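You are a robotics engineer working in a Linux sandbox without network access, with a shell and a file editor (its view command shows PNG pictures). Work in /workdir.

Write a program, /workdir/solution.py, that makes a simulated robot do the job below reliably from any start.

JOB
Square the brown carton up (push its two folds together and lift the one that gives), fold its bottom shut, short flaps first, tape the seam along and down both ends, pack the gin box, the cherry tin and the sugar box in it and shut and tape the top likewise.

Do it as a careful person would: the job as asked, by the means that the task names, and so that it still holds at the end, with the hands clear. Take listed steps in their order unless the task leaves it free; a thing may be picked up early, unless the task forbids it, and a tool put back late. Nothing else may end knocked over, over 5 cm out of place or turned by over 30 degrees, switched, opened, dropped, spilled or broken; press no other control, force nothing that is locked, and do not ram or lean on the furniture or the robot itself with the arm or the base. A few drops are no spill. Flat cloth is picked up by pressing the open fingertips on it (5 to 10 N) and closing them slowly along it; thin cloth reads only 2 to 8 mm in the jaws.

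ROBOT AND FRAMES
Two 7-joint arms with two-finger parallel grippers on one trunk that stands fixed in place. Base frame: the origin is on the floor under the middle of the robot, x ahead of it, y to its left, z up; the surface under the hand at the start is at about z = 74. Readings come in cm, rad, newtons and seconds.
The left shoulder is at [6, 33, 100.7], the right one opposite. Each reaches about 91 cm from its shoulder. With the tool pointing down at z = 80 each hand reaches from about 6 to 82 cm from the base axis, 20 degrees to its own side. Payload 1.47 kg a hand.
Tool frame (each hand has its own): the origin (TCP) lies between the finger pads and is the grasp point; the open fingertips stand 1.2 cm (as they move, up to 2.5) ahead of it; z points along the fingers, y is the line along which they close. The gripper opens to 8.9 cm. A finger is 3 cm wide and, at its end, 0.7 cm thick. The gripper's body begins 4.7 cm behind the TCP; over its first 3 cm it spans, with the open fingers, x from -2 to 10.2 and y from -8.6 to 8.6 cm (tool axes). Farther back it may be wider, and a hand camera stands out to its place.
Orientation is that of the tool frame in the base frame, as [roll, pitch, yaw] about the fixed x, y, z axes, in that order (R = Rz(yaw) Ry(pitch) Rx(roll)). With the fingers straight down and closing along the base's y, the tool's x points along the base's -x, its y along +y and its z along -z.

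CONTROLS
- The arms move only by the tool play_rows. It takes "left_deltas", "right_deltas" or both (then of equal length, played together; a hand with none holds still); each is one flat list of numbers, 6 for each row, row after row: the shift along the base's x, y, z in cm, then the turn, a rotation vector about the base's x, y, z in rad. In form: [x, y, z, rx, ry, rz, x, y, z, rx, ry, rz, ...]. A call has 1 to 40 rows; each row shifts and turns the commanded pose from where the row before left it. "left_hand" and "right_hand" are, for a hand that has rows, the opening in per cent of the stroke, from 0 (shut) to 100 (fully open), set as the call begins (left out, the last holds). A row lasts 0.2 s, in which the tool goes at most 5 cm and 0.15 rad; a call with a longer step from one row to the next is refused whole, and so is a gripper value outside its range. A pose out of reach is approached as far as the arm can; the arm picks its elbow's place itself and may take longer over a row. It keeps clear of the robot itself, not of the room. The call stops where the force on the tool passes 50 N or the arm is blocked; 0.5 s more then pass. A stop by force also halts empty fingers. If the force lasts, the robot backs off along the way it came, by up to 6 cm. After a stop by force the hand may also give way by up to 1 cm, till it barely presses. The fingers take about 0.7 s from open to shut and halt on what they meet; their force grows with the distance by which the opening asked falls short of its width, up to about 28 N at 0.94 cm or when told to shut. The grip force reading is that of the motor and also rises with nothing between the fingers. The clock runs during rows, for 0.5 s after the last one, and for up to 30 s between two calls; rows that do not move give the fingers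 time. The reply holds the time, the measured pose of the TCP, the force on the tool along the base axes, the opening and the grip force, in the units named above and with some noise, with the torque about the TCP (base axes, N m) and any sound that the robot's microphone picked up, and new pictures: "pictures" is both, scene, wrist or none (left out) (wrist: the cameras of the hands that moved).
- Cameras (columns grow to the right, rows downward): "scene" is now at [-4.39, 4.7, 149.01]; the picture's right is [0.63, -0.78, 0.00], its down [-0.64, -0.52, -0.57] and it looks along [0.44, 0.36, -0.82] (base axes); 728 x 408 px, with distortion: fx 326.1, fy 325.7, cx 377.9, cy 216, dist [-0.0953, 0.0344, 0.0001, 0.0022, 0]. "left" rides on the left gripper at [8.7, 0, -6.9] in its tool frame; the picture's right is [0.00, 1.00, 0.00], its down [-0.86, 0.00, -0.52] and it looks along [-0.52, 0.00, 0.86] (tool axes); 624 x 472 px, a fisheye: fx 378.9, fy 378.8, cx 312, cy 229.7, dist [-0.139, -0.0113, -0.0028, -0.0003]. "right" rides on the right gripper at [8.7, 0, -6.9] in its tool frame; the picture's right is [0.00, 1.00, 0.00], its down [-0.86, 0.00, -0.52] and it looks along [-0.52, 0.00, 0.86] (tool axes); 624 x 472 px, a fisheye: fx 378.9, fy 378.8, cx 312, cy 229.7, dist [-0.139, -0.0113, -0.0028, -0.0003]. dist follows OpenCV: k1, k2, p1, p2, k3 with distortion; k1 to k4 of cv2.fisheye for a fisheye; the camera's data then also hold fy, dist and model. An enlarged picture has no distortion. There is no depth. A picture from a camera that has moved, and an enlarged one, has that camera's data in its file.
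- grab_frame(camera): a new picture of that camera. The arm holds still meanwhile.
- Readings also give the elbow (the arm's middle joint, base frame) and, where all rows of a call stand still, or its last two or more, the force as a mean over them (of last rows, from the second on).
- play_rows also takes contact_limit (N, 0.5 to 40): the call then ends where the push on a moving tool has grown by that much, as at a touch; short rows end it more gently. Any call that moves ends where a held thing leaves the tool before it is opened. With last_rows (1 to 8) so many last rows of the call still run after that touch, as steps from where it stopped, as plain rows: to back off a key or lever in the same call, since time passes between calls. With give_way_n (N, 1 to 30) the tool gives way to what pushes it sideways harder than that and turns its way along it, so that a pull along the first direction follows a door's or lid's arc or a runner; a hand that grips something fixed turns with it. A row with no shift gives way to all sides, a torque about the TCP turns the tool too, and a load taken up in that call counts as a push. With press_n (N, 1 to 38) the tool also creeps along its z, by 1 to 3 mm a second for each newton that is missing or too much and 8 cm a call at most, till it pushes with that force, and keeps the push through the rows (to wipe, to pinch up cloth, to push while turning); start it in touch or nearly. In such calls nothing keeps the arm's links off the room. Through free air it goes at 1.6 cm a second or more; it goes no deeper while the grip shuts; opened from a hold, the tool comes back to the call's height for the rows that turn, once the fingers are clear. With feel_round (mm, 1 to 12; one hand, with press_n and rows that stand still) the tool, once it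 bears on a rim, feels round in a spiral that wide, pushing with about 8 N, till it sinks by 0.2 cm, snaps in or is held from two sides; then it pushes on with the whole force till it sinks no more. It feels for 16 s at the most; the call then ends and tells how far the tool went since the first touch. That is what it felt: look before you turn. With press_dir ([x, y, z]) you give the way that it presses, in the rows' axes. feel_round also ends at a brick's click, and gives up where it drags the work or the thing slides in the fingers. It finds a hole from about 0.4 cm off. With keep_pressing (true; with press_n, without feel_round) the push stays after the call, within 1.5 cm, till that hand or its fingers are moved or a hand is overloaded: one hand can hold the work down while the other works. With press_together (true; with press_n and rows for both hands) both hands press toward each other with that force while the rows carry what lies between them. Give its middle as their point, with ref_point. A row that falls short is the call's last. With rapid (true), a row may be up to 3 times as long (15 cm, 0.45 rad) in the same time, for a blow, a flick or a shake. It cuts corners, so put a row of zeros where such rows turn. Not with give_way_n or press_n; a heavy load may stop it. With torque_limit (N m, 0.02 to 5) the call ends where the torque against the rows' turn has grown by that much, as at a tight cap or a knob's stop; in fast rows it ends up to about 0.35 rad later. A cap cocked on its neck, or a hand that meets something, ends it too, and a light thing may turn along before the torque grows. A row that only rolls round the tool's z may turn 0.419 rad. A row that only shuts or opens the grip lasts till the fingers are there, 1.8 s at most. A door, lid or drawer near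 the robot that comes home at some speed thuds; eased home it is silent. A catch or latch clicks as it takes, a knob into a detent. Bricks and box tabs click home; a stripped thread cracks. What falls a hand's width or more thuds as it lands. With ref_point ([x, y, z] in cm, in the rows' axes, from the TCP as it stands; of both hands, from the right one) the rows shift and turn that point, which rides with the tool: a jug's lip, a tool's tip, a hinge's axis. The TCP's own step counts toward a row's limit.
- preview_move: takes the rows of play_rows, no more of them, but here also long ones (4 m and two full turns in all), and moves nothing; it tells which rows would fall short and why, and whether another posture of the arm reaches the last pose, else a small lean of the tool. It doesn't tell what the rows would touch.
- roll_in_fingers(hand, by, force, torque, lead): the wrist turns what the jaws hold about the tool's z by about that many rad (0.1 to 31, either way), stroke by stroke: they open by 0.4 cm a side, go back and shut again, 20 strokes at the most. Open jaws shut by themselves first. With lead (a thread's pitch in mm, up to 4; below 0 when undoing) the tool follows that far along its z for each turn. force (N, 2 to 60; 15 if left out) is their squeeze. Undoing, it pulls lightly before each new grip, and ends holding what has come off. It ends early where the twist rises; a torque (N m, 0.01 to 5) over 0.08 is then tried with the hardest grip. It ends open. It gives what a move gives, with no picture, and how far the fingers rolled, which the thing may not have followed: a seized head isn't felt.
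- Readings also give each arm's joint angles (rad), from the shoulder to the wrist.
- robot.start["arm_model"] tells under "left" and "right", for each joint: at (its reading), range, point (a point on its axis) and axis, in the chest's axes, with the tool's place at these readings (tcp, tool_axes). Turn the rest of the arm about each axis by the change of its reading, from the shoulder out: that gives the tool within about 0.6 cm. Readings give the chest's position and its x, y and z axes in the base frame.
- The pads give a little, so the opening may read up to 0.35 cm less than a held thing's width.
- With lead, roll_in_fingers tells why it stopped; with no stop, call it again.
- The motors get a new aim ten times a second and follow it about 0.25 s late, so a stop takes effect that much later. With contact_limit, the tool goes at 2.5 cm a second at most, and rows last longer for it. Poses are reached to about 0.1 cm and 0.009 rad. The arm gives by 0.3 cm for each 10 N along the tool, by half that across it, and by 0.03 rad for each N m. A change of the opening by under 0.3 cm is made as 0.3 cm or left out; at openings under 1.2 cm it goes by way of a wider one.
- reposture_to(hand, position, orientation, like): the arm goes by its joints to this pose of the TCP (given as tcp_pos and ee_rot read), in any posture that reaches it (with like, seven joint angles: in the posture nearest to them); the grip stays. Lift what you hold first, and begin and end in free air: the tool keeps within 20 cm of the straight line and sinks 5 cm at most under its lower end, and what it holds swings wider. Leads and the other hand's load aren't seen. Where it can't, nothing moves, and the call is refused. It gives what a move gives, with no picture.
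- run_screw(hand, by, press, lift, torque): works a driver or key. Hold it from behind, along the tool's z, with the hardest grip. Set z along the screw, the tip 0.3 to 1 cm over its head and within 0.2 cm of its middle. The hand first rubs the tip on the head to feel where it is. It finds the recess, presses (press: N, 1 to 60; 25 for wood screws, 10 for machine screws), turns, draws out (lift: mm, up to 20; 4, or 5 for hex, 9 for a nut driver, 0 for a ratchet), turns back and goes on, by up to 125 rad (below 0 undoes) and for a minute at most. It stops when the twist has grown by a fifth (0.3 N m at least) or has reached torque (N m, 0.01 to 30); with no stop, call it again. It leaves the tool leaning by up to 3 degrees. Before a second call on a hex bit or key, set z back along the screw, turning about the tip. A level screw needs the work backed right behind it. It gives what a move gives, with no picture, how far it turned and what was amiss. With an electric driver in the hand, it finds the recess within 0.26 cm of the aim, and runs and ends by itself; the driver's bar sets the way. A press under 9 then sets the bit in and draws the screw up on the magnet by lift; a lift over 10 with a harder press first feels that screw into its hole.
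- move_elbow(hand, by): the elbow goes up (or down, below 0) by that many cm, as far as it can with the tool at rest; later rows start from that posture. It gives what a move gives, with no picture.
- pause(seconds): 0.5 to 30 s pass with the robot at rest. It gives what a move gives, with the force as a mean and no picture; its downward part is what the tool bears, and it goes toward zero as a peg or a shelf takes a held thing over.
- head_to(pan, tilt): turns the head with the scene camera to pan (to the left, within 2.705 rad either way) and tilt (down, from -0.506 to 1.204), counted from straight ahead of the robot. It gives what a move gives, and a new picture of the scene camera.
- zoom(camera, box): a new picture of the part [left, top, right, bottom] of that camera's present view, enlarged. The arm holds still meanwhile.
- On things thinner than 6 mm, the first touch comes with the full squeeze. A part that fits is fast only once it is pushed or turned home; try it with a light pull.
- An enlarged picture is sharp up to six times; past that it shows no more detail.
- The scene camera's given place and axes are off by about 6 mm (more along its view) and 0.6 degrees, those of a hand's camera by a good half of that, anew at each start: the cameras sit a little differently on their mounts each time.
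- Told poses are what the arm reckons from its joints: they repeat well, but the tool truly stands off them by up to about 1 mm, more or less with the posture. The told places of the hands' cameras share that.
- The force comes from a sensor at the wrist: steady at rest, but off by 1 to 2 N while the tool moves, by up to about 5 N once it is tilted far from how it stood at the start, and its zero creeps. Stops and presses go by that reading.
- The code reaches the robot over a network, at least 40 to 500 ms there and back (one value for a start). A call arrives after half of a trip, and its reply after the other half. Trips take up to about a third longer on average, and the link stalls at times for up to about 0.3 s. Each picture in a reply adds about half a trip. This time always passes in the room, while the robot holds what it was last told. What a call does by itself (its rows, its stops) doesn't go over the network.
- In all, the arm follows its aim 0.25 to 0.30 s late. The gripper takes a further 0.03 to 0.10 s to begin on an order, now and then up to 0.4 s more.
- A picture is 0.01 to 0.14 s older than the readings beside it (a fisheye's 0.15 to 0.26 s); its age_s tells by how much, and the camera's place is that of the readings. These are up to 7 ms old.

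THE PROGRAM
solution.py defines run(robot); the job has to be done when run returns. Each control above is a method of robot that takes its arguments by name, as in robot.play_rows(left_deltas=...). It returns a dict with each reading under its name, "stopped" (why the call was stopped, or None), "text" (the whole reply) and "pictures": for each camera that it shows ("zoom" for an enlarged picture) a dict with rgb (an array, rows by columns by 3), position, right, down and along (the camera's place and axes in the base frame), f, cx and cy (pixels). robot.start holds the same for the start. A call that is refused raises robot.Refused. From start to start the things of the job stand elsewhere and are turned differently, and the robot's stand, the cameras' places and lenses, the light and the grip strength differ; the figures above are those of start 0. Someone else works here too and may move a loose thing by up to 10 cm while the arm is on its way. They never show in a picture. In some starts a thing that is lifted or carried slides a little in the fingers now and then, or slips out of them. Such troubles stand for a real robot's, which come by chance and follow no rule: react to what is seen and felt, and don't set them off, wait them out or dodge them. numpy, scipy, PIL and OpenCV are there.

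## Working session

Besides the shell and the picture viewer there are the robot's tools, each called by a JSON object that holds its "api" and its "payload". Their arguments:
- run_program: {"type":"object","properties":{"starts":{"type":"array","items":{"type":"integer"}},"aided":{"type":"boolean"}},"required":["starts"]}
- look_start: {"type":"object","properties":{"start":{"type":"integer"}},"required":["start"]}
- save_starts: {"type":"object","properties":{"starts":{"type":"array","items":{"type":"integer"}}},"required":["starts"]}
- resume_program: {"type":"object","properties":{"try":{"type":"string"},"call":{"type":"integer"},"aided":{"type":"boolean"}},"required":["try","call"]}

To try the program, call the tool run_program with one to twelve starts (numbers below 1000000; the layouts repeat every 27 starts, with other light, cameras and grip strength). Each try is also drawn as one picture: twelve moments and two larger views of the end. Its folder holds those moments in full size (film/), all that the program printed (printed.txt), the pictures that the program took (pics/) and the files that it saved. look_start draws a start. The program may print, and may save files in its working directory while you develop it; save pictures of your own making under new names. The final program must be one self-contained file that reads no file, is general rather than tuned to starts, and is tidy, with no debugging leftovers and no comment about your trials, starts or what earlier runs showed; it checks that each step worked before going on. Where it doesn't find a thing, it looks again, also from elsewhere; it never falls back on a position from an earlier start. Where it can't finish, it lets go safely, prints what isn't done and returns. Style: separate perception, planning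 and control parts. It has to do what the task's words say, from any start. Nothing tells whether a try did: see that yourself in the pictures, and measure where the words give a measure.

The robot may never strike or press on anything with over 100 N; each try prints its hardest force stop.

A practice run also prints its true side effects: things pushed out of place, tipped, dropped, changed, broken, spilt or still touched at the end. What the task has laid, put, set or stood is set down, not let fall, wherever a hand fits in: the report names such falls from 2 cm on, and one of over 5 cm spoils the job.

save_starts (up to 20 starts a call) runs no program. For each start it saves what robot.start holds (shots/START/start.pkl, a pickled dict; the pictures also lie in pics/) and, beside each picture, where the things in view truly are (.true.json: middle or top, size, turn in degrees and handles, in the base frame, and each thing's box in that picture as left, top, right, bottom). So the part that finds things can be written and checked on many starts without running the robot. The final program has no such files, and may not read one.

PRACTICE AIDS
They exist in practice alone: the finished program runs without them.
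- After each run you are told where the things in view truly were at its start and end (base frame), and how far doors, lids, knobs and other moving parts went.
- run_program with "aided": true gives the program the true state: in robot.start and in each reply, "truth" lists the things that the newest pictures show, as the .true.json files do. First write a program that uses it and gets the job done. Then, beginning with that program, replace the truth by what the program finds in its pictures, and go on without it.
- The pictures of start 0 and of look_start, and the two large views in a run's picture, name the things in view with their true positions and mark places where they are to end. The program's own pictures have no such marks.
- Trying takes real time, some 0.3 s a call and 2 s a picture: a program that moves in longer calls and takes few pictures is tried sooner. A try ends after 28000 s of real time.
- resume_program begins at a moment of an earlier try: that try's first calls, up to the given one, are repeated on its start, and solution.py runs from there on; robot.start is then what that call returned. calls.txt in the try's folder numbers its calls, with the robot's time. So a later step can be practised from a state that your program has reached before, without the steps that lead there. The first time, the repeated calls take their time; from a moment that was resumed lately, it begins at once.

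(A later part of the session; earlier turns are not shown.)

View /workdir/pics/a.png

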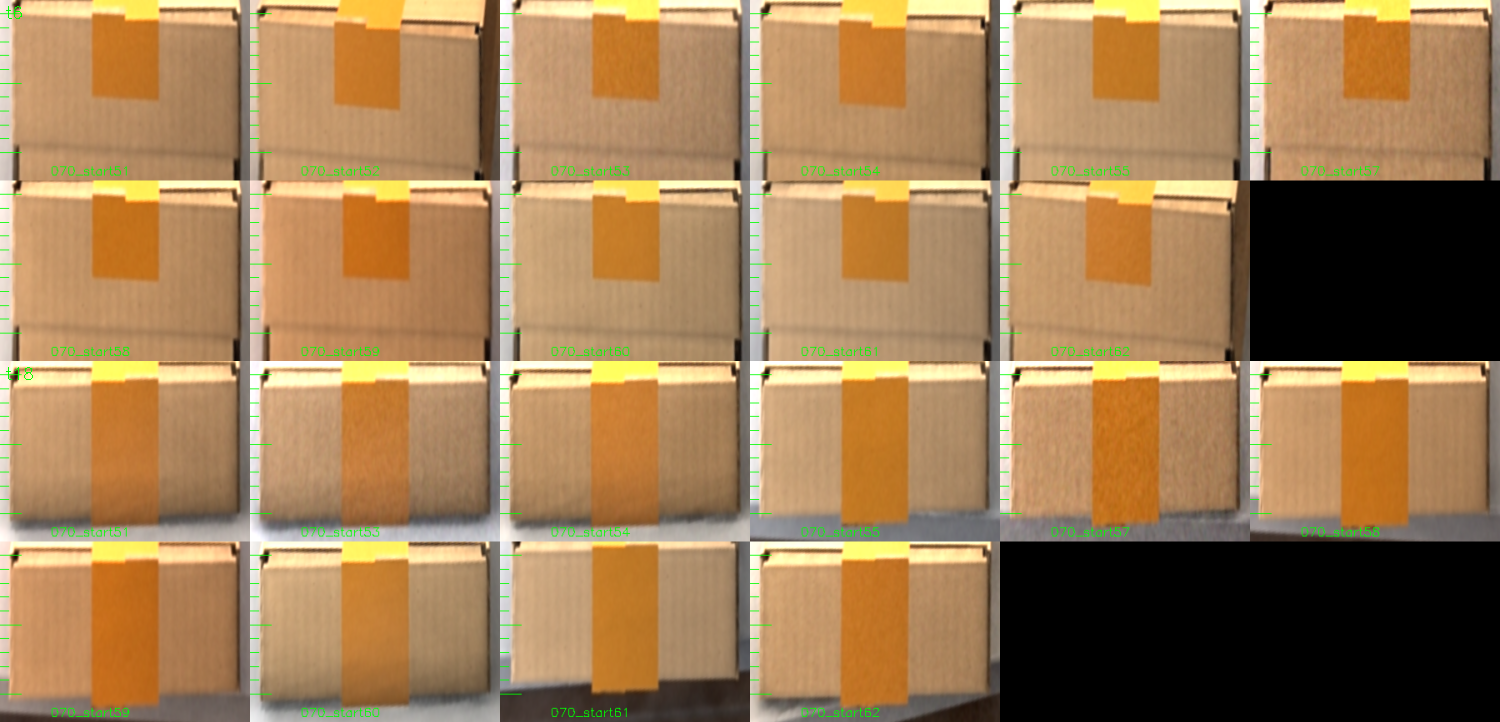

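```bash
cd /workdir; sed -n 1,112p src/p3_plan.py; sed -n '/^HOLDS/,$p' src/p3_plan.py
```

```text
# ================================================================ planning: poses of the hands
# A plan is a dict of stages, in their order; a stage gives each hand that moves in it a list of poses.

STROKE = 8.9
SIDES = {'left': 1, 'right': -1}
PARK = {'left': (np.array([23.0, 32.0, 116.0]), frame(-Z, heading(-15))),
        'right': (np.array([23.0, -33.0, 116.0]), frame(-Z, heading(15)))}
STOPS = {hand: [PARK[hand], shifted(PARK[hand], X * 14 - Y * 14 * side), shifted(PARK[hand], X * 24 - Y * 8 * side)]
         for hand, side in SIDES.items()}


def ways_of(plan):
    return {hand: [pose for stage in plan.values() for pose in stage.get(hand, ())]
            for hand in HANDS if any(hand in stage for stage in plan.values())}


def both(pose, values):
    """A stage in which each hand goes through pose(hand, value)."""
    return {hand: [pose(hand, value) for value in values] for hand in HANDS}


def ahead(width):
    """How far the fingertips stand ahead of the TCP."""
    return np.sqrt(30.25 - (width / 2 - 0.87) ** 2) - 3


def hand_points(pose, width):
    """Corners of the fingers, knuckles, body and camera."""
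    knuckle = [np.interp(width, (0, 3.5, 6.3, 8.9), v) for v in ((5.1, 6.7, 7.8, 8.6), (-4, -4.7, -5.6, -6.8))]
    parts = [block((4.6, 10.2, 0), (0, 0, -4.7)), block((7.4, 8.4, 0), (0, 0, -15.5)),
             block((2.3, 3.4, 3.7), (-4.65, 0, -10.15)), block((3.3, 3.6, 3.2), (8.95, 0, -8.1))]
    for side in (1, -1):
        parts += [block((breadth, 1.3, 3), (0, side * (width / 2 + 0.65), ahead(width) - 2.4)) for breadth in (1, 3)]
        parts += [block((3, 0.6, 0), (0, side * (width / 2 + 0.3), ahead(width))),
                  block((1.4, 0, 0), (0, side * knuckle[0], knuckle[1]))]
    return pose[0] + np.vstack(parts) @ pose[1].T


def pointing(spot, hand, lean, pitch):
    """Where the fingers point: down, pitched forward, with the hand leaning out to its own side."""
    return (spot.along * sin(pitch) - Z * cos(pitch)) * cos(lean) - spot.across * SIDES[hand] * sin(lean)


def outward(spot, hand, lean, pitch):
    return frame(pointing(spot, hand, lean, pitch), spot.across * SIDES[hand])


def touch(point, tool, width=0.0, x=0.0, y=0.0):
    """The pose that has the fingertips' place (x, y) at the point."""
    return point - tool @ (x, y, ahead(width)), tool


def stand(point, tool, width=0.0, y=0.0):
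    """The pose that has the fingertips' lower edge at the point's height."""
    return touch(point + Z * 1.5 * abs(tool[2, 0]), tool, width, y=y)


def raised(pose, rise, top):
    """The pose raised by up to rise, toward having the fingers at the height top, and drawn in if it is far out."""
    by = np.clip(top - hand_points(pose, 4)[:, 2].min(), 0, rise)
    return shifted(pose, (Z - X * np.interp(pose[0][0], (48, 58), (0, 0.4))) * by)


@dataclass
class Swing:
    """A move by the joints, from the start pose to the end pose in the posture; margin is the room that it leaves."""
    margin: float
    start: tuple
    end: tuple
    posture: np.ndarray


def plan_swing(arm, pose, now, way, room, obstacles):
    """A swing to the start of the way: straight there if that is clear of the obstacles, else higher up."""
    top, options = TABLE + max(bulk.top for bulk in obstacles) + 6, []
    for rise in (0, 8, 16):
        start, end = raised(pose, rise, top), raised(way[0], rise, top)
        on_rise, q = arm.follow(now[None], [pose, start], room)
        on_way, on_swing, posture = arm.best_posture([end] + way, room, q[0], obstacles)
        lost = max(0.0, min(arm.margin(now[None], room)[0], 1) - on_rise[0]) if rise else 0.0
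        options.append(Swing(min(on_way + 1, on_swing - lost), start, end, posture))
        if options[-1].margin > min(2.0, on_way):
            break
    return max(options, key=lambda swing: swing.margin)


def plan_route(arm, pose, now, way, room, obstacles, stops):
    """One swing to the start of the way or, if that leaves more room, two by way of one of the stops."""
    route = [plan_swing(arm, pose, now, way, room, obstacles)]
    for stop in stops:
        least = min(swing.margin for swing in route)
        if least > 1:
            break
        out = plan_swing(arm, pose, now, [stop], room, obstacles)
        back = plan_swing(arm, stop, out.posture, way, room, obstacles)
        if min(out.margin, back.margin) > least + 0.7:
            route = [out, back]
    return route


def lifted(pose, top):
    """The pose raised till the fingers are at the height top: straight up, unless it is near the end of its reach."""
    rise = max(0.0, top - hand_points(pose, 4)[:, 2].min())
    return shifted(pose, (Z - X * np.interp(pose[0][0], (68, 76), (0, 0.7))) * rise)


def relieved(pose, force):
    """The pose moved a little away from what pushes on it from the side."""
    push = at_height(force, 0)
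    return shifted(pose, unit(push) * 2 if np.linalg.norm(push) > 5 else 0)


HOLDS = {'gin box': (-1.4, 0), 'cherry tin': (0, 22), 'sugar box': (1.5, 0)}
# Their places on the carton's floor (along, across, bearing of the camera), in the order of packing.
# The hand fits between the carton's walls only aslant, which sets this pattern.
SLOTS = {'gin box': (-0.9, 0.7, 228), 'cherry tin': (-7.75, 2.25, -36), 'sugar box': (6.6, -2.6, 135)}
MIRRORS = (-1, 1), (-1, -1), (1, 1), (1, -1)    # the ways round in which it can lie
# The openings that each thing may read in the fingers (a good also on its side), and how far down it may reach.
GRIPS = {GUN: (1.9, 2.5), **{name: (height - 0.5, width + 0.5) for name, (_, width, height) in GOODS.items()}}
REACHES = {None: 3, GUN: 20, **dict.fromkeys(GOODS, 5)}
FLOOR, CARRY = 0.72, 23.5    # heights over the table: the carton's floor, and the foot of a good on its way in


def hold_pose(name, spot, height=0.0):
    """The left hand round a good, with its camera toward the spot's x."""
    offset, lean = HOLDS[name]
    tool = frame(-Z * cos(lean) - spot.along * sin(lean), spot.along)
    return touch(spot.world((offset, 0, 1.6 + sin(lean) + height)) + tool[:, 2] * 0.7, tool, GOODS[name][1])


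def grasps(name, spot, obstacles, needed):
    """The ways round in which the open hand has the needed room at a good, the handiest first."""
    length, width, _ = GOODS[name]
    yaws = range(-150, 180, 20) if length == width else (spot.yaw, spot.yaw + 180)
    spots = [Spot(spot.x, spot.y, wrap(yaw)) for yaw in sorted(yaws, key=lambda yaw: abs(wrap(yaw + 60)))]
    return [s for s in spots if clearance(hand_points(hold_pose(name, s), width + 1.5), obstacles) > needed]


def plan_pick(name, grasp):
    high = hold_pose(name, Spot(min(grasp.x, 60), grasp.y - 2, grasp.yaw), CARRY)
    return dict(over=dict(left=[high, hold_pose(name, grasp, 9)]), near=dict(left=[hold_pose(name, grasp, 4.2)]),
                down=dict(left=[hold_pose(name, grasp)]), up=dict(left=[hold_pose(name, grasp, 9), high]))


def slot(name, spot, mirror):
    along, across, camera = SLOTS[name]
    flip = np.array([*mirror, 0])
    return Spot(*spot.world(flip * (along, across, 0))[:2], spot.yaw + bearing(flip * heading(camera)))


def plan_place(name, spot, mirror):
    """A good goes in a little nearer to the middle than its place, and moves over just above the other goods."""
    place = slot(name, spot, mirror)
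    entry = Spot(*(place.foot - spot.along * 0.12 * spot.local(place.foot)[0])[:2], place.yaw)

    def stage(*stops):
        return dict(left=[hold_pose(name, at, height) for at, height in stops])
    return dict(over=stage((entry, CARRY)), near=stage((entry, 19.5)),
                down=stage((entry, 7), (place, 5.2), (place, FLOOR - 0.1)), up=stage((place, CARRY)))


def plan_drag(name, spot, target, lean, pitch):
    """The left hand, with its slim side toward the window, presses on a good and slides it to the target."""
    tool = frame(pointing(Spot(0, 0, 0), 'right', lean, pitch), -Y)
    corner = -np.sign(tool[2, :2]) * (1.45, 0.5)

    def pose(share, height):
        return touch(spot.toward(target, share).foot + Z * (GOODS[name][2] + height), tool, x=corner[0], y=corner[1])
    shares = np.linspace(0, 1, 2 + int(spot.distance(target) / 6))[1:]
    return dict(over=dict(left=[shifted(pose(0, 20), X * min(0, 64 - spot.x) - Y * 3), backed(pose(0, 3), 6)]),
                near=dict(left=[pose(0, 3)]), down=dict(left=[pose(0, 0.4)]),
                slide=dict(left=[pose(share, 0) for share in shares]), up=dict(left=[pose(1, 8), pose(1, 20)]))


def drag_targets(name, spot, room, obstacles):
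    """The places in easy reach to which a good can slide in a straight line, the nearest first."""
    length, width, _ = GOODS[name]
    rim = drum(width / 2, 0, Z) if length == width else footprint(length / 2, width / 2)
    needed = min(clearance(spot.world(rim), obstacles) - 0.1, 0.8)
    targets = [Spot(x, y, spot.yaw)
               for x in np.arange(room.front + 6, 75, 2.0) for y in room.left - np.arange(10, 30, 2.0)]
    for target in sorted(targets, key=spot.distance):
        way = np.vstack([spot.toward(target, share).world(rim) for share in np.linspace(0.1, 1, 10)])
        if spot.distance(target) > 3 and clearance(way, obstacles) > needed:
            hand = hand_points(plan_drag(name, spot, target, 14, 16)['slide']['left'][-1], 0)
            if clearance(hand, obstacles) > 0.5:
                yield target


def clear_target(x, y, half, obstacles):
    """The place nearest to (x, y), along y, where the carton leaves the hands room beside it."""
    targets = [Spot(x, y + dy, 0) for dy in (0, 3, -3, 6, -6, 9, -9)]
    return max(targets, key=lambda target: min(clearance(target.world(footprint(*half)), obstacles), 5))


def folding_target(room, obstacles):
    return clear_target(max(room.front + 9, 46), room.left - 46, (SHORT, LONG), obstacles)


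def packing_target(room, obstacles):
    return clear_target(max(room.front + 10, min(46, room.back - 21)), room.left - 42, (LONG, SHORT), obstacles)
```

```bash
cd /workdir; cat src/p2_arm.py; cat dev/mock.py | head -60
```

```text
# ================================================================ planning: free room and arm postures

@dataclass
class Bulk:
    """A box with rounded corners that stands on the table; it may lean toward its x by so many degrees."""
    spot: Spot
    half: tuple
    top: float
    rounding: float = 0.0
    lean: float = 0.0

    def distance(self, points):
        p = self.spot.local(points)
        out = np.abs(p @ turn(Y, self.lean)[:, :2]) - self.half
        aside = np.linalg.norm(np.maximum(out, 0), axis=-1) + np.minimum(out.max(-1), 0) - self.rounding
        return np.maximum(aside, p[..., 2] - self.top)


@dataclass
class Balls:
    centres: np.ndarray
    radii: np.ndarray
    top = 0.0    # there is no use in going over them

    def distance(self, points):
        return (np.linalg.norm(points[..., None, :] - self.centres, axis=-1) - self.radii).min(-1)


def bulks(things):
    """What the goods and the tape gun take up where they lie."""
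    out = []
    for name, spot in things.items():
        if name == GUN:
            roll, nose = (Spot(*spot.world(p)[:2], spot.yaw) for p in (ROLL, (16, -2.5, 0)))
            out += [Bulk(spot, (6.8, 1), 4.4), Bulk(roll, (0, 0), 5.7, 5.3), Bulk(nose, (9.5, 2.5), 5.9)]
        else:
            length, width, height = GOODS[name]
            rounding = width / 2 if length == width else 0
            out.append(Bulk(spot, (length / 2 - rounding, width / 2 - rounding), height, rounding))
    return out


def fixtures(room):
    """The leaflet and the window."""
    return [Bulk(Spot(*room.leaflet.world((6, 0, 0))[:2], room.leaflet.yaw), (6, LEAFLET + 1), 27, lean=25),
            Bulk(Spot(50, room.left + 50.5, 0), (150, 50), 200)]


def clearance(points, obstacles):
    return min((bulk.distance(points).min() for bulk in obstacles), default=np.inf)


@dataclass
class Load:
    """What a hand holds, in its tool frame: balls round it (place, radius), and the side that may not point down."""
    balls: list
    top: np.ndarray


LIGHT_LOAD = Load([], -Z)


class Arm:
    """Kinematics of one arm, on many postures at once."""

    def __init__(self, start, hand):
        model = start['arm_model'][hand]
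        chest, origin = np.array(start['chest axes']).T, np.array(start['chest position'])
        self.rest = np.array(model['at'])
        self.low, self.high = np.array(model['range']).T
        self.points = np.array(model['point']) @ chest.T + origin
        self.axes = np.array([unit(a) for a in model['axis']]) @ chest.T
        self.tcp = chest @ model['tcp'] + origin
        tool = chest @ np.array(model['tool_axes']).T
        self.tool = frame(tool[:, 2], tool[:, 0])
        self.skew = [np.cross(np.eye(3), a) for a in self.axes]
        self.side, self.load = SIDES[hand], LIGHT_LOAD

    def forward(self, q):
        spin, shift = np.tile(np.eye(3), (len(q), 1, 1)), np.zeros((len(q), 3))
        points, axes = np.empty((2, len(q), 7, 3))
        for i, (point, skew) in enumerate(zip(self.points, self.skew)):
            points[:, i], axes[:, i] = spin @ point + shift, spin @ self.axes[i]
            d = (q[:, i] - self.rest[i])[:, None, None]
            spin = spin @ (np.eye(3) + np.sin(d) * skew + (1 - np.cos(d)) * (skew @ skew))
            shift = points[:, i] - spin @ point
        return spin @ self.tcp + shift, spin @ self.tool, points, axes

    def solve(self, pose, q, rounds):
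        """Least joint motion to the pose; gives the postures and how far each falls short."""
        for _ in range(rounds):
            p, tool, points, axes = self.forward(q)
            miss = np.hstack([(pose[0] - p) / 30, rotvec(pose[1] @ tool.transpose(0, 2, 1))])
            jt = np.concatenate([np.cross(axes, p[:, None] - points) / 30, axes], axis=2)
            step = (jt @ np.linalg.solve(jt.transpose(0, 2, 1) @ jt + 1e-4 * np.eye(6), miss[..., None]))[..., 0]
            step *= 0.3 / np.maximum(np.abs(step).max(1, keepdims=True), 0.3)
            q = np.clip(q + step, self.low, self.high)
        return q, 30 * np.abs(miss).max(1)

    def balls(self, q):
        """Centres and radii of balls that hold the links, and of those that hold the hand."""
        p, tool, points, axes = self.forward(q)
        shoulder, upper, elbow, wrist = (points[:, i] for i in (1, 2, 3, 4))
        fore = wrist + axes[:, 4] * np.sum(axes[:, 4] * (elbow - wrist), 1, keepdims=True)
        out = axes[:, 3] * self.side    # the forearm is cranked to this side
        links = [(elbow + out * 7, 6), (fore + (wrist - fore) * 0.27 + out * 7, 6), (elbow - out * 2, 6)]
        links += [(upper, 7), ((shoulder + upper) / 2, 8)]
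        links += [(wrist + axes[:, 5] * s, 5.5) for s in (-3.5, 3.5)]
        links += [(fore + (wrist - fore) * s, 6) for s in (0.25, 0.5, 0.75)]
        links += [(p - tool[:, :, 2] * s, 5) for s in (22, 27)]
        parts = [((0, 3, 0), 2.5), ((0, -3, 0), 2.5), ((0, 5.5, -6), 3.2), ((0, -5.5, -6), 3.2),
                 ((8.5, 0, -7.5), 3.2), ((-3, 0, -16), 5), ((0, 0, -12), 5)]
        hand = [(p + tool @ np.array(place, float), r) for place, r in parts + self.load.balls]
        return [(np.stack([c for c, _ in group], 1), np.array([r for _, r in group])) for group in (links, hand)]

    def clearance(self, q, obstacles):
        """Free room (cm) between each posture and the obstacles."""
        return np.min([(bulk.distance(centres) - radii).min(1)
                       for centres, radii in self.balls(q) for bulk in obstacles], 0)

    def margin(self, q, room):
        """Free room (cm) round each posture. Joint limits and singular postures count in; a near touch counts extra."""
        (links, radii), (hand, hand_radii) = self.balls(q)
        every, all_radii = np.concatenate([links, hand], 1), np.r_[radii, hand_radii]
        fixed = np.minimum(*(bulk.distance(every) - all_radii + 0.5 for bulk in fixtures(room)))
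        mast = np.hypot(every[..., 0] + 8, every[..., 1]) - all_radii - 6
        table = links[..., 2] - radii - TABLE - 6
        limits = 25 * np.minimum(q - self.low, self.high - q)
        stretch = 25 * (q[:, 3:4] - 0.35)
        singular = 12 * (np.hypot(np.sin(q[:, 1:2]), np.cos(q[:, 2:3])) - 0.25)
        upset = 25 * (self.forward(q)[1][:, 2:] @ self.load.top + 0.25)
        near = fixed + 3 * np.minimum(fixed - 1.5, 0)
        return np.concatenate([near, mast, table, limits, stretch, singular, upset], 1).min(1)

    def trace(self, q, way):
        """The postures that each of q passes through on the way's straight lines, and how far they fall short."""
        for a, b in zip(way, way[1:]):
            distance, angle = gap(a, b)
            count = int(max(distance / 3, angle / 0.12)) + 1
            for k in range(1, count + 1):
                q, short = self.solve(between(a, b, k / count), q, 3)
                yield q, short

    def follow(self, q, way, room):
        """The least margin while each posture follows the way, and where it ends."""
        worst = self.margin(q, room)
        for after, short in self.trace(q, way):
            calm, q = 15 * (0.6 - np.abs(after - q).max(1)), after
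            worst = np.minimum.reduce([worst, calm, np.where(short > 0.3, -20 - short, self.margin(q, room))])
        return worst, q

    def would_touch(self, q, way, room):
        """Whether the arm would run into the leaflet or the window if it followed the way from the posture."""
        free = self.clearance(np.vstack([q] + [after for after, _ in self.trace(q[None], way)]), fixtures(room))
        return free.min() < min(-0.3, free[0] - 0.1)

    def postures(self, pose):
        """Postures that reach the pose, with the elbow in many places."""
        toward = np.radians(bearing(pose[0] - pose[1][:, 2] * 25 - self.points[0]))
        seeds = [[toward + swing, pitch, -swing, 1.8, 0, 1.2, roll] for swing in np.linspace(-1.2, 1.2, 7)
                 for pitch in (-0.4, 0.5) for roll in (-2, 0, 2)]
        q, short = self.solve(pose, np.array(seeds), 40)
        return q[short < 0.05]

    def best_posture(self, way, room, now=None, obstacles=()):
        """The posture at the way's first pose that leaves most room: on the way, and on the swing to it from now."""
        q = self.postures(way[0])
        if not len(q):
            return -99.0, -99.0, None
        on_way = self.follow(q, way, room)[0]
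        on_swing = np.full(len(q), np.inf)
        # Plain postures are preferred; an upright upper arm leaves open which way the robot turns it.
        cost = np.abs(q[:, [2, 4]]) @ (1.0, 0.4) + 3 * (np.abs(q[:, 2]) > 2.2) + 2 * (np.abs(q[:, 1]) < 0.12)
        if now is not None:
            allowed = max(0.0, 3 - self.margin(now[None], room)[0])
            for share in np.linspace(0.06, 0.94, 15):
                passing = now + (q - now) * share
                on_swing = np.minimum.reduce([on_swing, self.margin(passing, room) + allowed,
                                              self.clearance(passing, obstacles)])
            cost += 0.1 * np.abs(q - now).sum(1)
        least = np.minimum(on_way, on_swing)
        best = np.argmax(np.minimum(least, 6) + np.minimum(least - 2, 0) - cost)
        return on_way[best], on_swing[best], q[best]


import sys,pickle,time,inspect,traceback,builtins
sys.path.insert(0,'/workdir')
import solution as S
from solution import *
print=builtins.print
L=pickle.load(open('/workdir/dev/layouts.pkl','rb')); RM=pickle.load(open('/workdir/dev/rooms.pkl','rb'))
V='-v' in sys.argv
for n in 'rivals log show truth slip goods check check_all in_hand troubled swung rolled'.split(): setattr(S,n,(lambda *a,**k:None))
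if V: S.log=lambda *a: print('    ',*[S._f(x) for x in a])
S.print=lambda *a: print('   !',*a)
def why(a,q,room):
    q=q[None]; (l,r),(h,hr)=a.balls(q); e,er=np.concatenate([l,h],1),np.r_[r,hr]; lf,w=(b.distance(e)-er+.5 for b in fixtures(room))
    T=dict(sing=12*(np.hypot(np.sin(q[:,1:2]),np.cos(q[:,2:3]))-.25),win=w+3*np.minimum(w-1.5,0),leaf=lf+3*np.minimum(lf-1.5,0),mast=np.hypot(e[...,0]+8,e[...,1])-er-6,table=l[...,2]-r-TABLE-6,lim=25*np.minimum(q-a.low,a.high-q),stretch=25*(q[:,3:4]-.35),upset=25*(a.forward(q)[1][:,2:]@a.load.top+.25))
    k=min(T,key=lambda k:T[k].min()); return k+str(T[k].argmin())
class Mock:
    class Refused(Exception): pass
    def __init__(s,st):
        s.start=st; s.arms={h:Arm(st,h) for h in HANDS}; s.q={h:np.array(st[h+'_joint angles'],float) for h in HANDS}
        s.cmd={h:s.fk(h) for h in HANDS}; s.t=0; s.reset(); s.w=dict(left=8.9,right=8.9)
    def reset(s): s.m={}; s.why={}
    def low(s,k,v): s.m[k]=min(s.m.get(k,99),float(v))
    def fk(s,h): p,R,_,_=s.arms[h].forward(s.q[h][None]); return p[0],R[0]
    def note(s,h):
        a=s.arms[h]; m=a.margin(s.q[h][None],s.job.room)[0]
        if m<s.m.get(h[0],99): s.why[h[0]]=why(a,s.q[h],s.job.room)+'/'+inspect.stack()[1].function[:4]
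        s.low(h[0],m)
        B={k:s.arms[k].balls(s.q[k][None]) for k in HANDS}
        c={k:np.vstack([g[0][0] for g in B[k]]) for k in HANDS}; r={k:np.concatenate([g[1] for g in B[k]]) for k in HANDS}
        D=np.linalg.norm(c['left'][:,None]-c['right'][None],axis=-1)-r['left'][:,None]-r['right'][None]
        if D.min()+2<s.m.get('arms',99): s.why['arms']='%d-%d/'%np.unravel_index(D.argmin(),D.shape)+inspect.stack()[1].function[:4]
        s.low('arms',D.min()+2)
        j=s.job; T={n:p for n,p in j.things.items() if n not in j.hands.held.values() and n not in s.busy}
        P=hand_points(s.fk(h),s.w[h]); s.low('things',clearance(P,bulks(T))+1)
        s.low('fix',clearance(P,fixtures(j.room)))
        if any(f.function in('drag','pick','take_gun','put_gun_back') and 'self' in f.frame.f_locals and f.frame.f_locals['self'] is j for f in inspect.stack(0)[:8]): s.low('carton',clearance(P,j.obstacles()[1:])+.5)
        if j.hands.held.get(h)==GUN:
            p,R=s.fk(h); G=p+(np.vstack([SHAPES[GUN].points-Z*2.9,block((3,3,5.5),ROLLER)])-GRASP)@(R@GRASP_AXES.T).T
            s.low('gunfix',clearance(G,fixtures(j.room)))
    def reply(s):
        o=dict(stopped=None,text='heard: rip snap' if s.snap else 'heard: rip',time_s=s.t)
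        for h in HANDS:
            p,R=s.fk(h); o[h+'_tcp_pos']=p; o[h+'_ee_rot']=Rotation.from_matrix(R).as_euler('xyz'); o[h+'_joint angles']=s.q[h]; o[h+'_gripper_width']=s.w[h]
        return o
    snap=False; busy=()
    def play_rows(s,**k):
        for h in HANDS:
            if h+'_hand' in k: s.w[h]=k[h+'_hand']*.089
            if s.job.hands.held[h] and h+'_hand' not in k: s.w[h]=GRIPS[s.job.hands.held[h]][1]-.4
        rows={h:np.reshape(k[h+'_deltas'],(-1,6)) for h in HANDS if h+'_deltas' in k}
        for i in range(len(next(iter(rows.values())))):
            d=0.2
            for h,r in rows.items():
                assert np.linalg.norm(r[i,:3])<=5 and np.linalg.norm(r[i,3:])<=.15
                s.cmd[h]=s.cmd[h][0]+r[i,:3],Rotation.from_rotvec(r[i,3:]).as_matrix()@s.cmd[h][1]
                q,short=s.arms[h].solve(s.cmd[h],s.q[h][None],4); s.low('jump',1.5-np.abs(q[0]-s.q[h]).max()*2); s.q[h]=q[0]; s.low('short'+h[0],1.3-short[0]); s.note(h)
                if 'contact_limit' in k: d=max(d,np.linalg.norm(r[i,:3])/2.5)
            s.t+=d
        s.t+=.8; s.snap=s.job.hands.held.get('right')==GUN and 32<np.degrees(np.arcsin((s.cmd['right'][1]@GRASP_AXES.T)[2,1]))<40 and s.cmd['right'][0][2]<TABLE+s.job.shape.top+12
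        return s.reply()
    def reposture_to(s,hand,position,orientation,like):
```

```bash
cd /workdir; for s in 0 10 17 19; do echo "--- $s"; sed -n '/== flip/,$p' runs/068_start$s/log.txt | grep "variant\|^  gun\|^==\|^find\|^Begin\|FAILED\|END\|^tug " | sed -n '/variant/,$p' | cut -c1-130 | head -n 16; done
```

```text
--- 0
variant 0
  gun ([51.8, -15.7, 98.0], 27.0, 89, [[47.5, -17.9, 106.1]])
  gun ([55.2, -19.6, 103.5], -1.0, 136, [[45.8, -18.2, 102.5]])
  gun ([55.0, -18.8, 78.6], -1.0, 136, [[45.8, -17.4, 76.6]])
  gun ([55.0, -18.8, 78.6], -1.0, 136, [[45.8, -17.4, 76.6]])
  gun None
== rescue
find tape gun (46.5 -17.8 0.4) 0.79 True False
Beginning a step anew: the tape gun is not between the fingers.
find tape gun (48.1 -17.7 1.1) 0.86 True False
Beginning a step anew: the tape gun is not between the fingers.
find tape gun (49.7 -17.8 2.5) 0.86 True False
tug (49.7 -17.8 2.5) (0, 180)
tug t 348.4 | l [23.0, 31.99, 115.99] F[0.1, 0.2, 0.0] w2.01 | r [48.71, -17.77, 77.45] F[0.7, 3.7, 0.2] w3.88
  gun ([58.2, -18.0, 78.2], 8.0, 146, [[48.9, -17.7, 76.5]])
Beginning a step anew: a move did not get to its end: stopped in row 1 (right hand): the held thing left the tool; the commanded p
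--- 10
variant 2
  gun ([61.2, -25.8, 98.1], 28.0, 89, [[56.8, -28.1, 106.2]])
  gun ([63.9, -33.4, 102.5], 10.0, 179, [[54.4, -33.3, 102.7]])
  gun ([64.0, -31.4, 81.8], 21.0, 165, [[54.7, -33.2, 82.5]])
  gun ([58.0, -24.6, 76.7], 17.0, 176, [[48.6, -25.7, 76.1]])
  gun None
== rescue
find tape gun (49.2 -25.4 13.6) 0.69 True False
tug (49.2 -25.4 13.6) (0, 180)
tug t 297.1 | l [23.0, 32.02, 115.98] F[-0.1, -0.2, 0.3] w0.0 | r [48.14, -25.62, 77.4] F[-0.2, 0.5, 0.2] w2.21
  gun ([58.1, -24.9, 76.7], 14.0, 176, [[48.6, -25.5, 76.1]])
  gun ([62.0, -21.2, 76.8], 14.0, 178, [[52.5, -21.8, 76.5]])
  gun ([61.9, -21.1, 76.7], 14.0, 176, [[52.4, -21.7, 76.1]])
find tape gun (53.1 -21.4 11.2) 0.7 True False
  gun ([62.0, -21.5, 102.4], 11.0, 179, [[52.5, -21.6, 102.3]])
  gun ([65.3, -24.1, 102.4], 0.0, 179, [[56.0, -22.3, 102.2]])
--- 17
variant 1
  gun ([54.1, -25.6, 98.0], 28.0, 89, [[49.8, -27.9, 106.2]])
  gun ([60.9, -30.6, 101.5], 1.0, 135, [[51.5, -29.5, 103.0]])
  gun ([57.3, -22.1, 76.7], 28.0, 176, [[48.2, -24.9, 76.1]])
  gun ([57.3, -22.1, 76.7], 28.0, 176, [[48.2, -24.9, 76.1]])
  gun None
== rescue
find tape gun (48.5 -24.5 23.5) 0.67 True False
  gun ([57.5, -22.5, 102.3], 24.0, 176, [[48.2, -24.7, 102.9]])
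  gun ([53.2, -24.8, 98.1], 35.0, 87, [[49.2, -27.8, 106.2]])
  gun ([52.9, -24.1, 82.7], 31.0, 90, [[48.7, -26.6, 90.8]])
  gun ([52.9, -24.1, 82.7], 31.0, 90, [[48.7, -26.6, 90.8]])
find tape gun (49.0 -26.6 28.4) 0.86 False True
  gun ([53.1, -23.9, 98.0], 29.0, 89, [[48.8, -26.3, 106.2]])
  gun ([58.4, -19.7, 103.1], 0.0, 1, [[49.1, -21.6, 103.2]])
  gun ([58.4, -19.7, 76.9], 1.0, 0, [[49.1, -21.5, 76.9]])
--- 19
```

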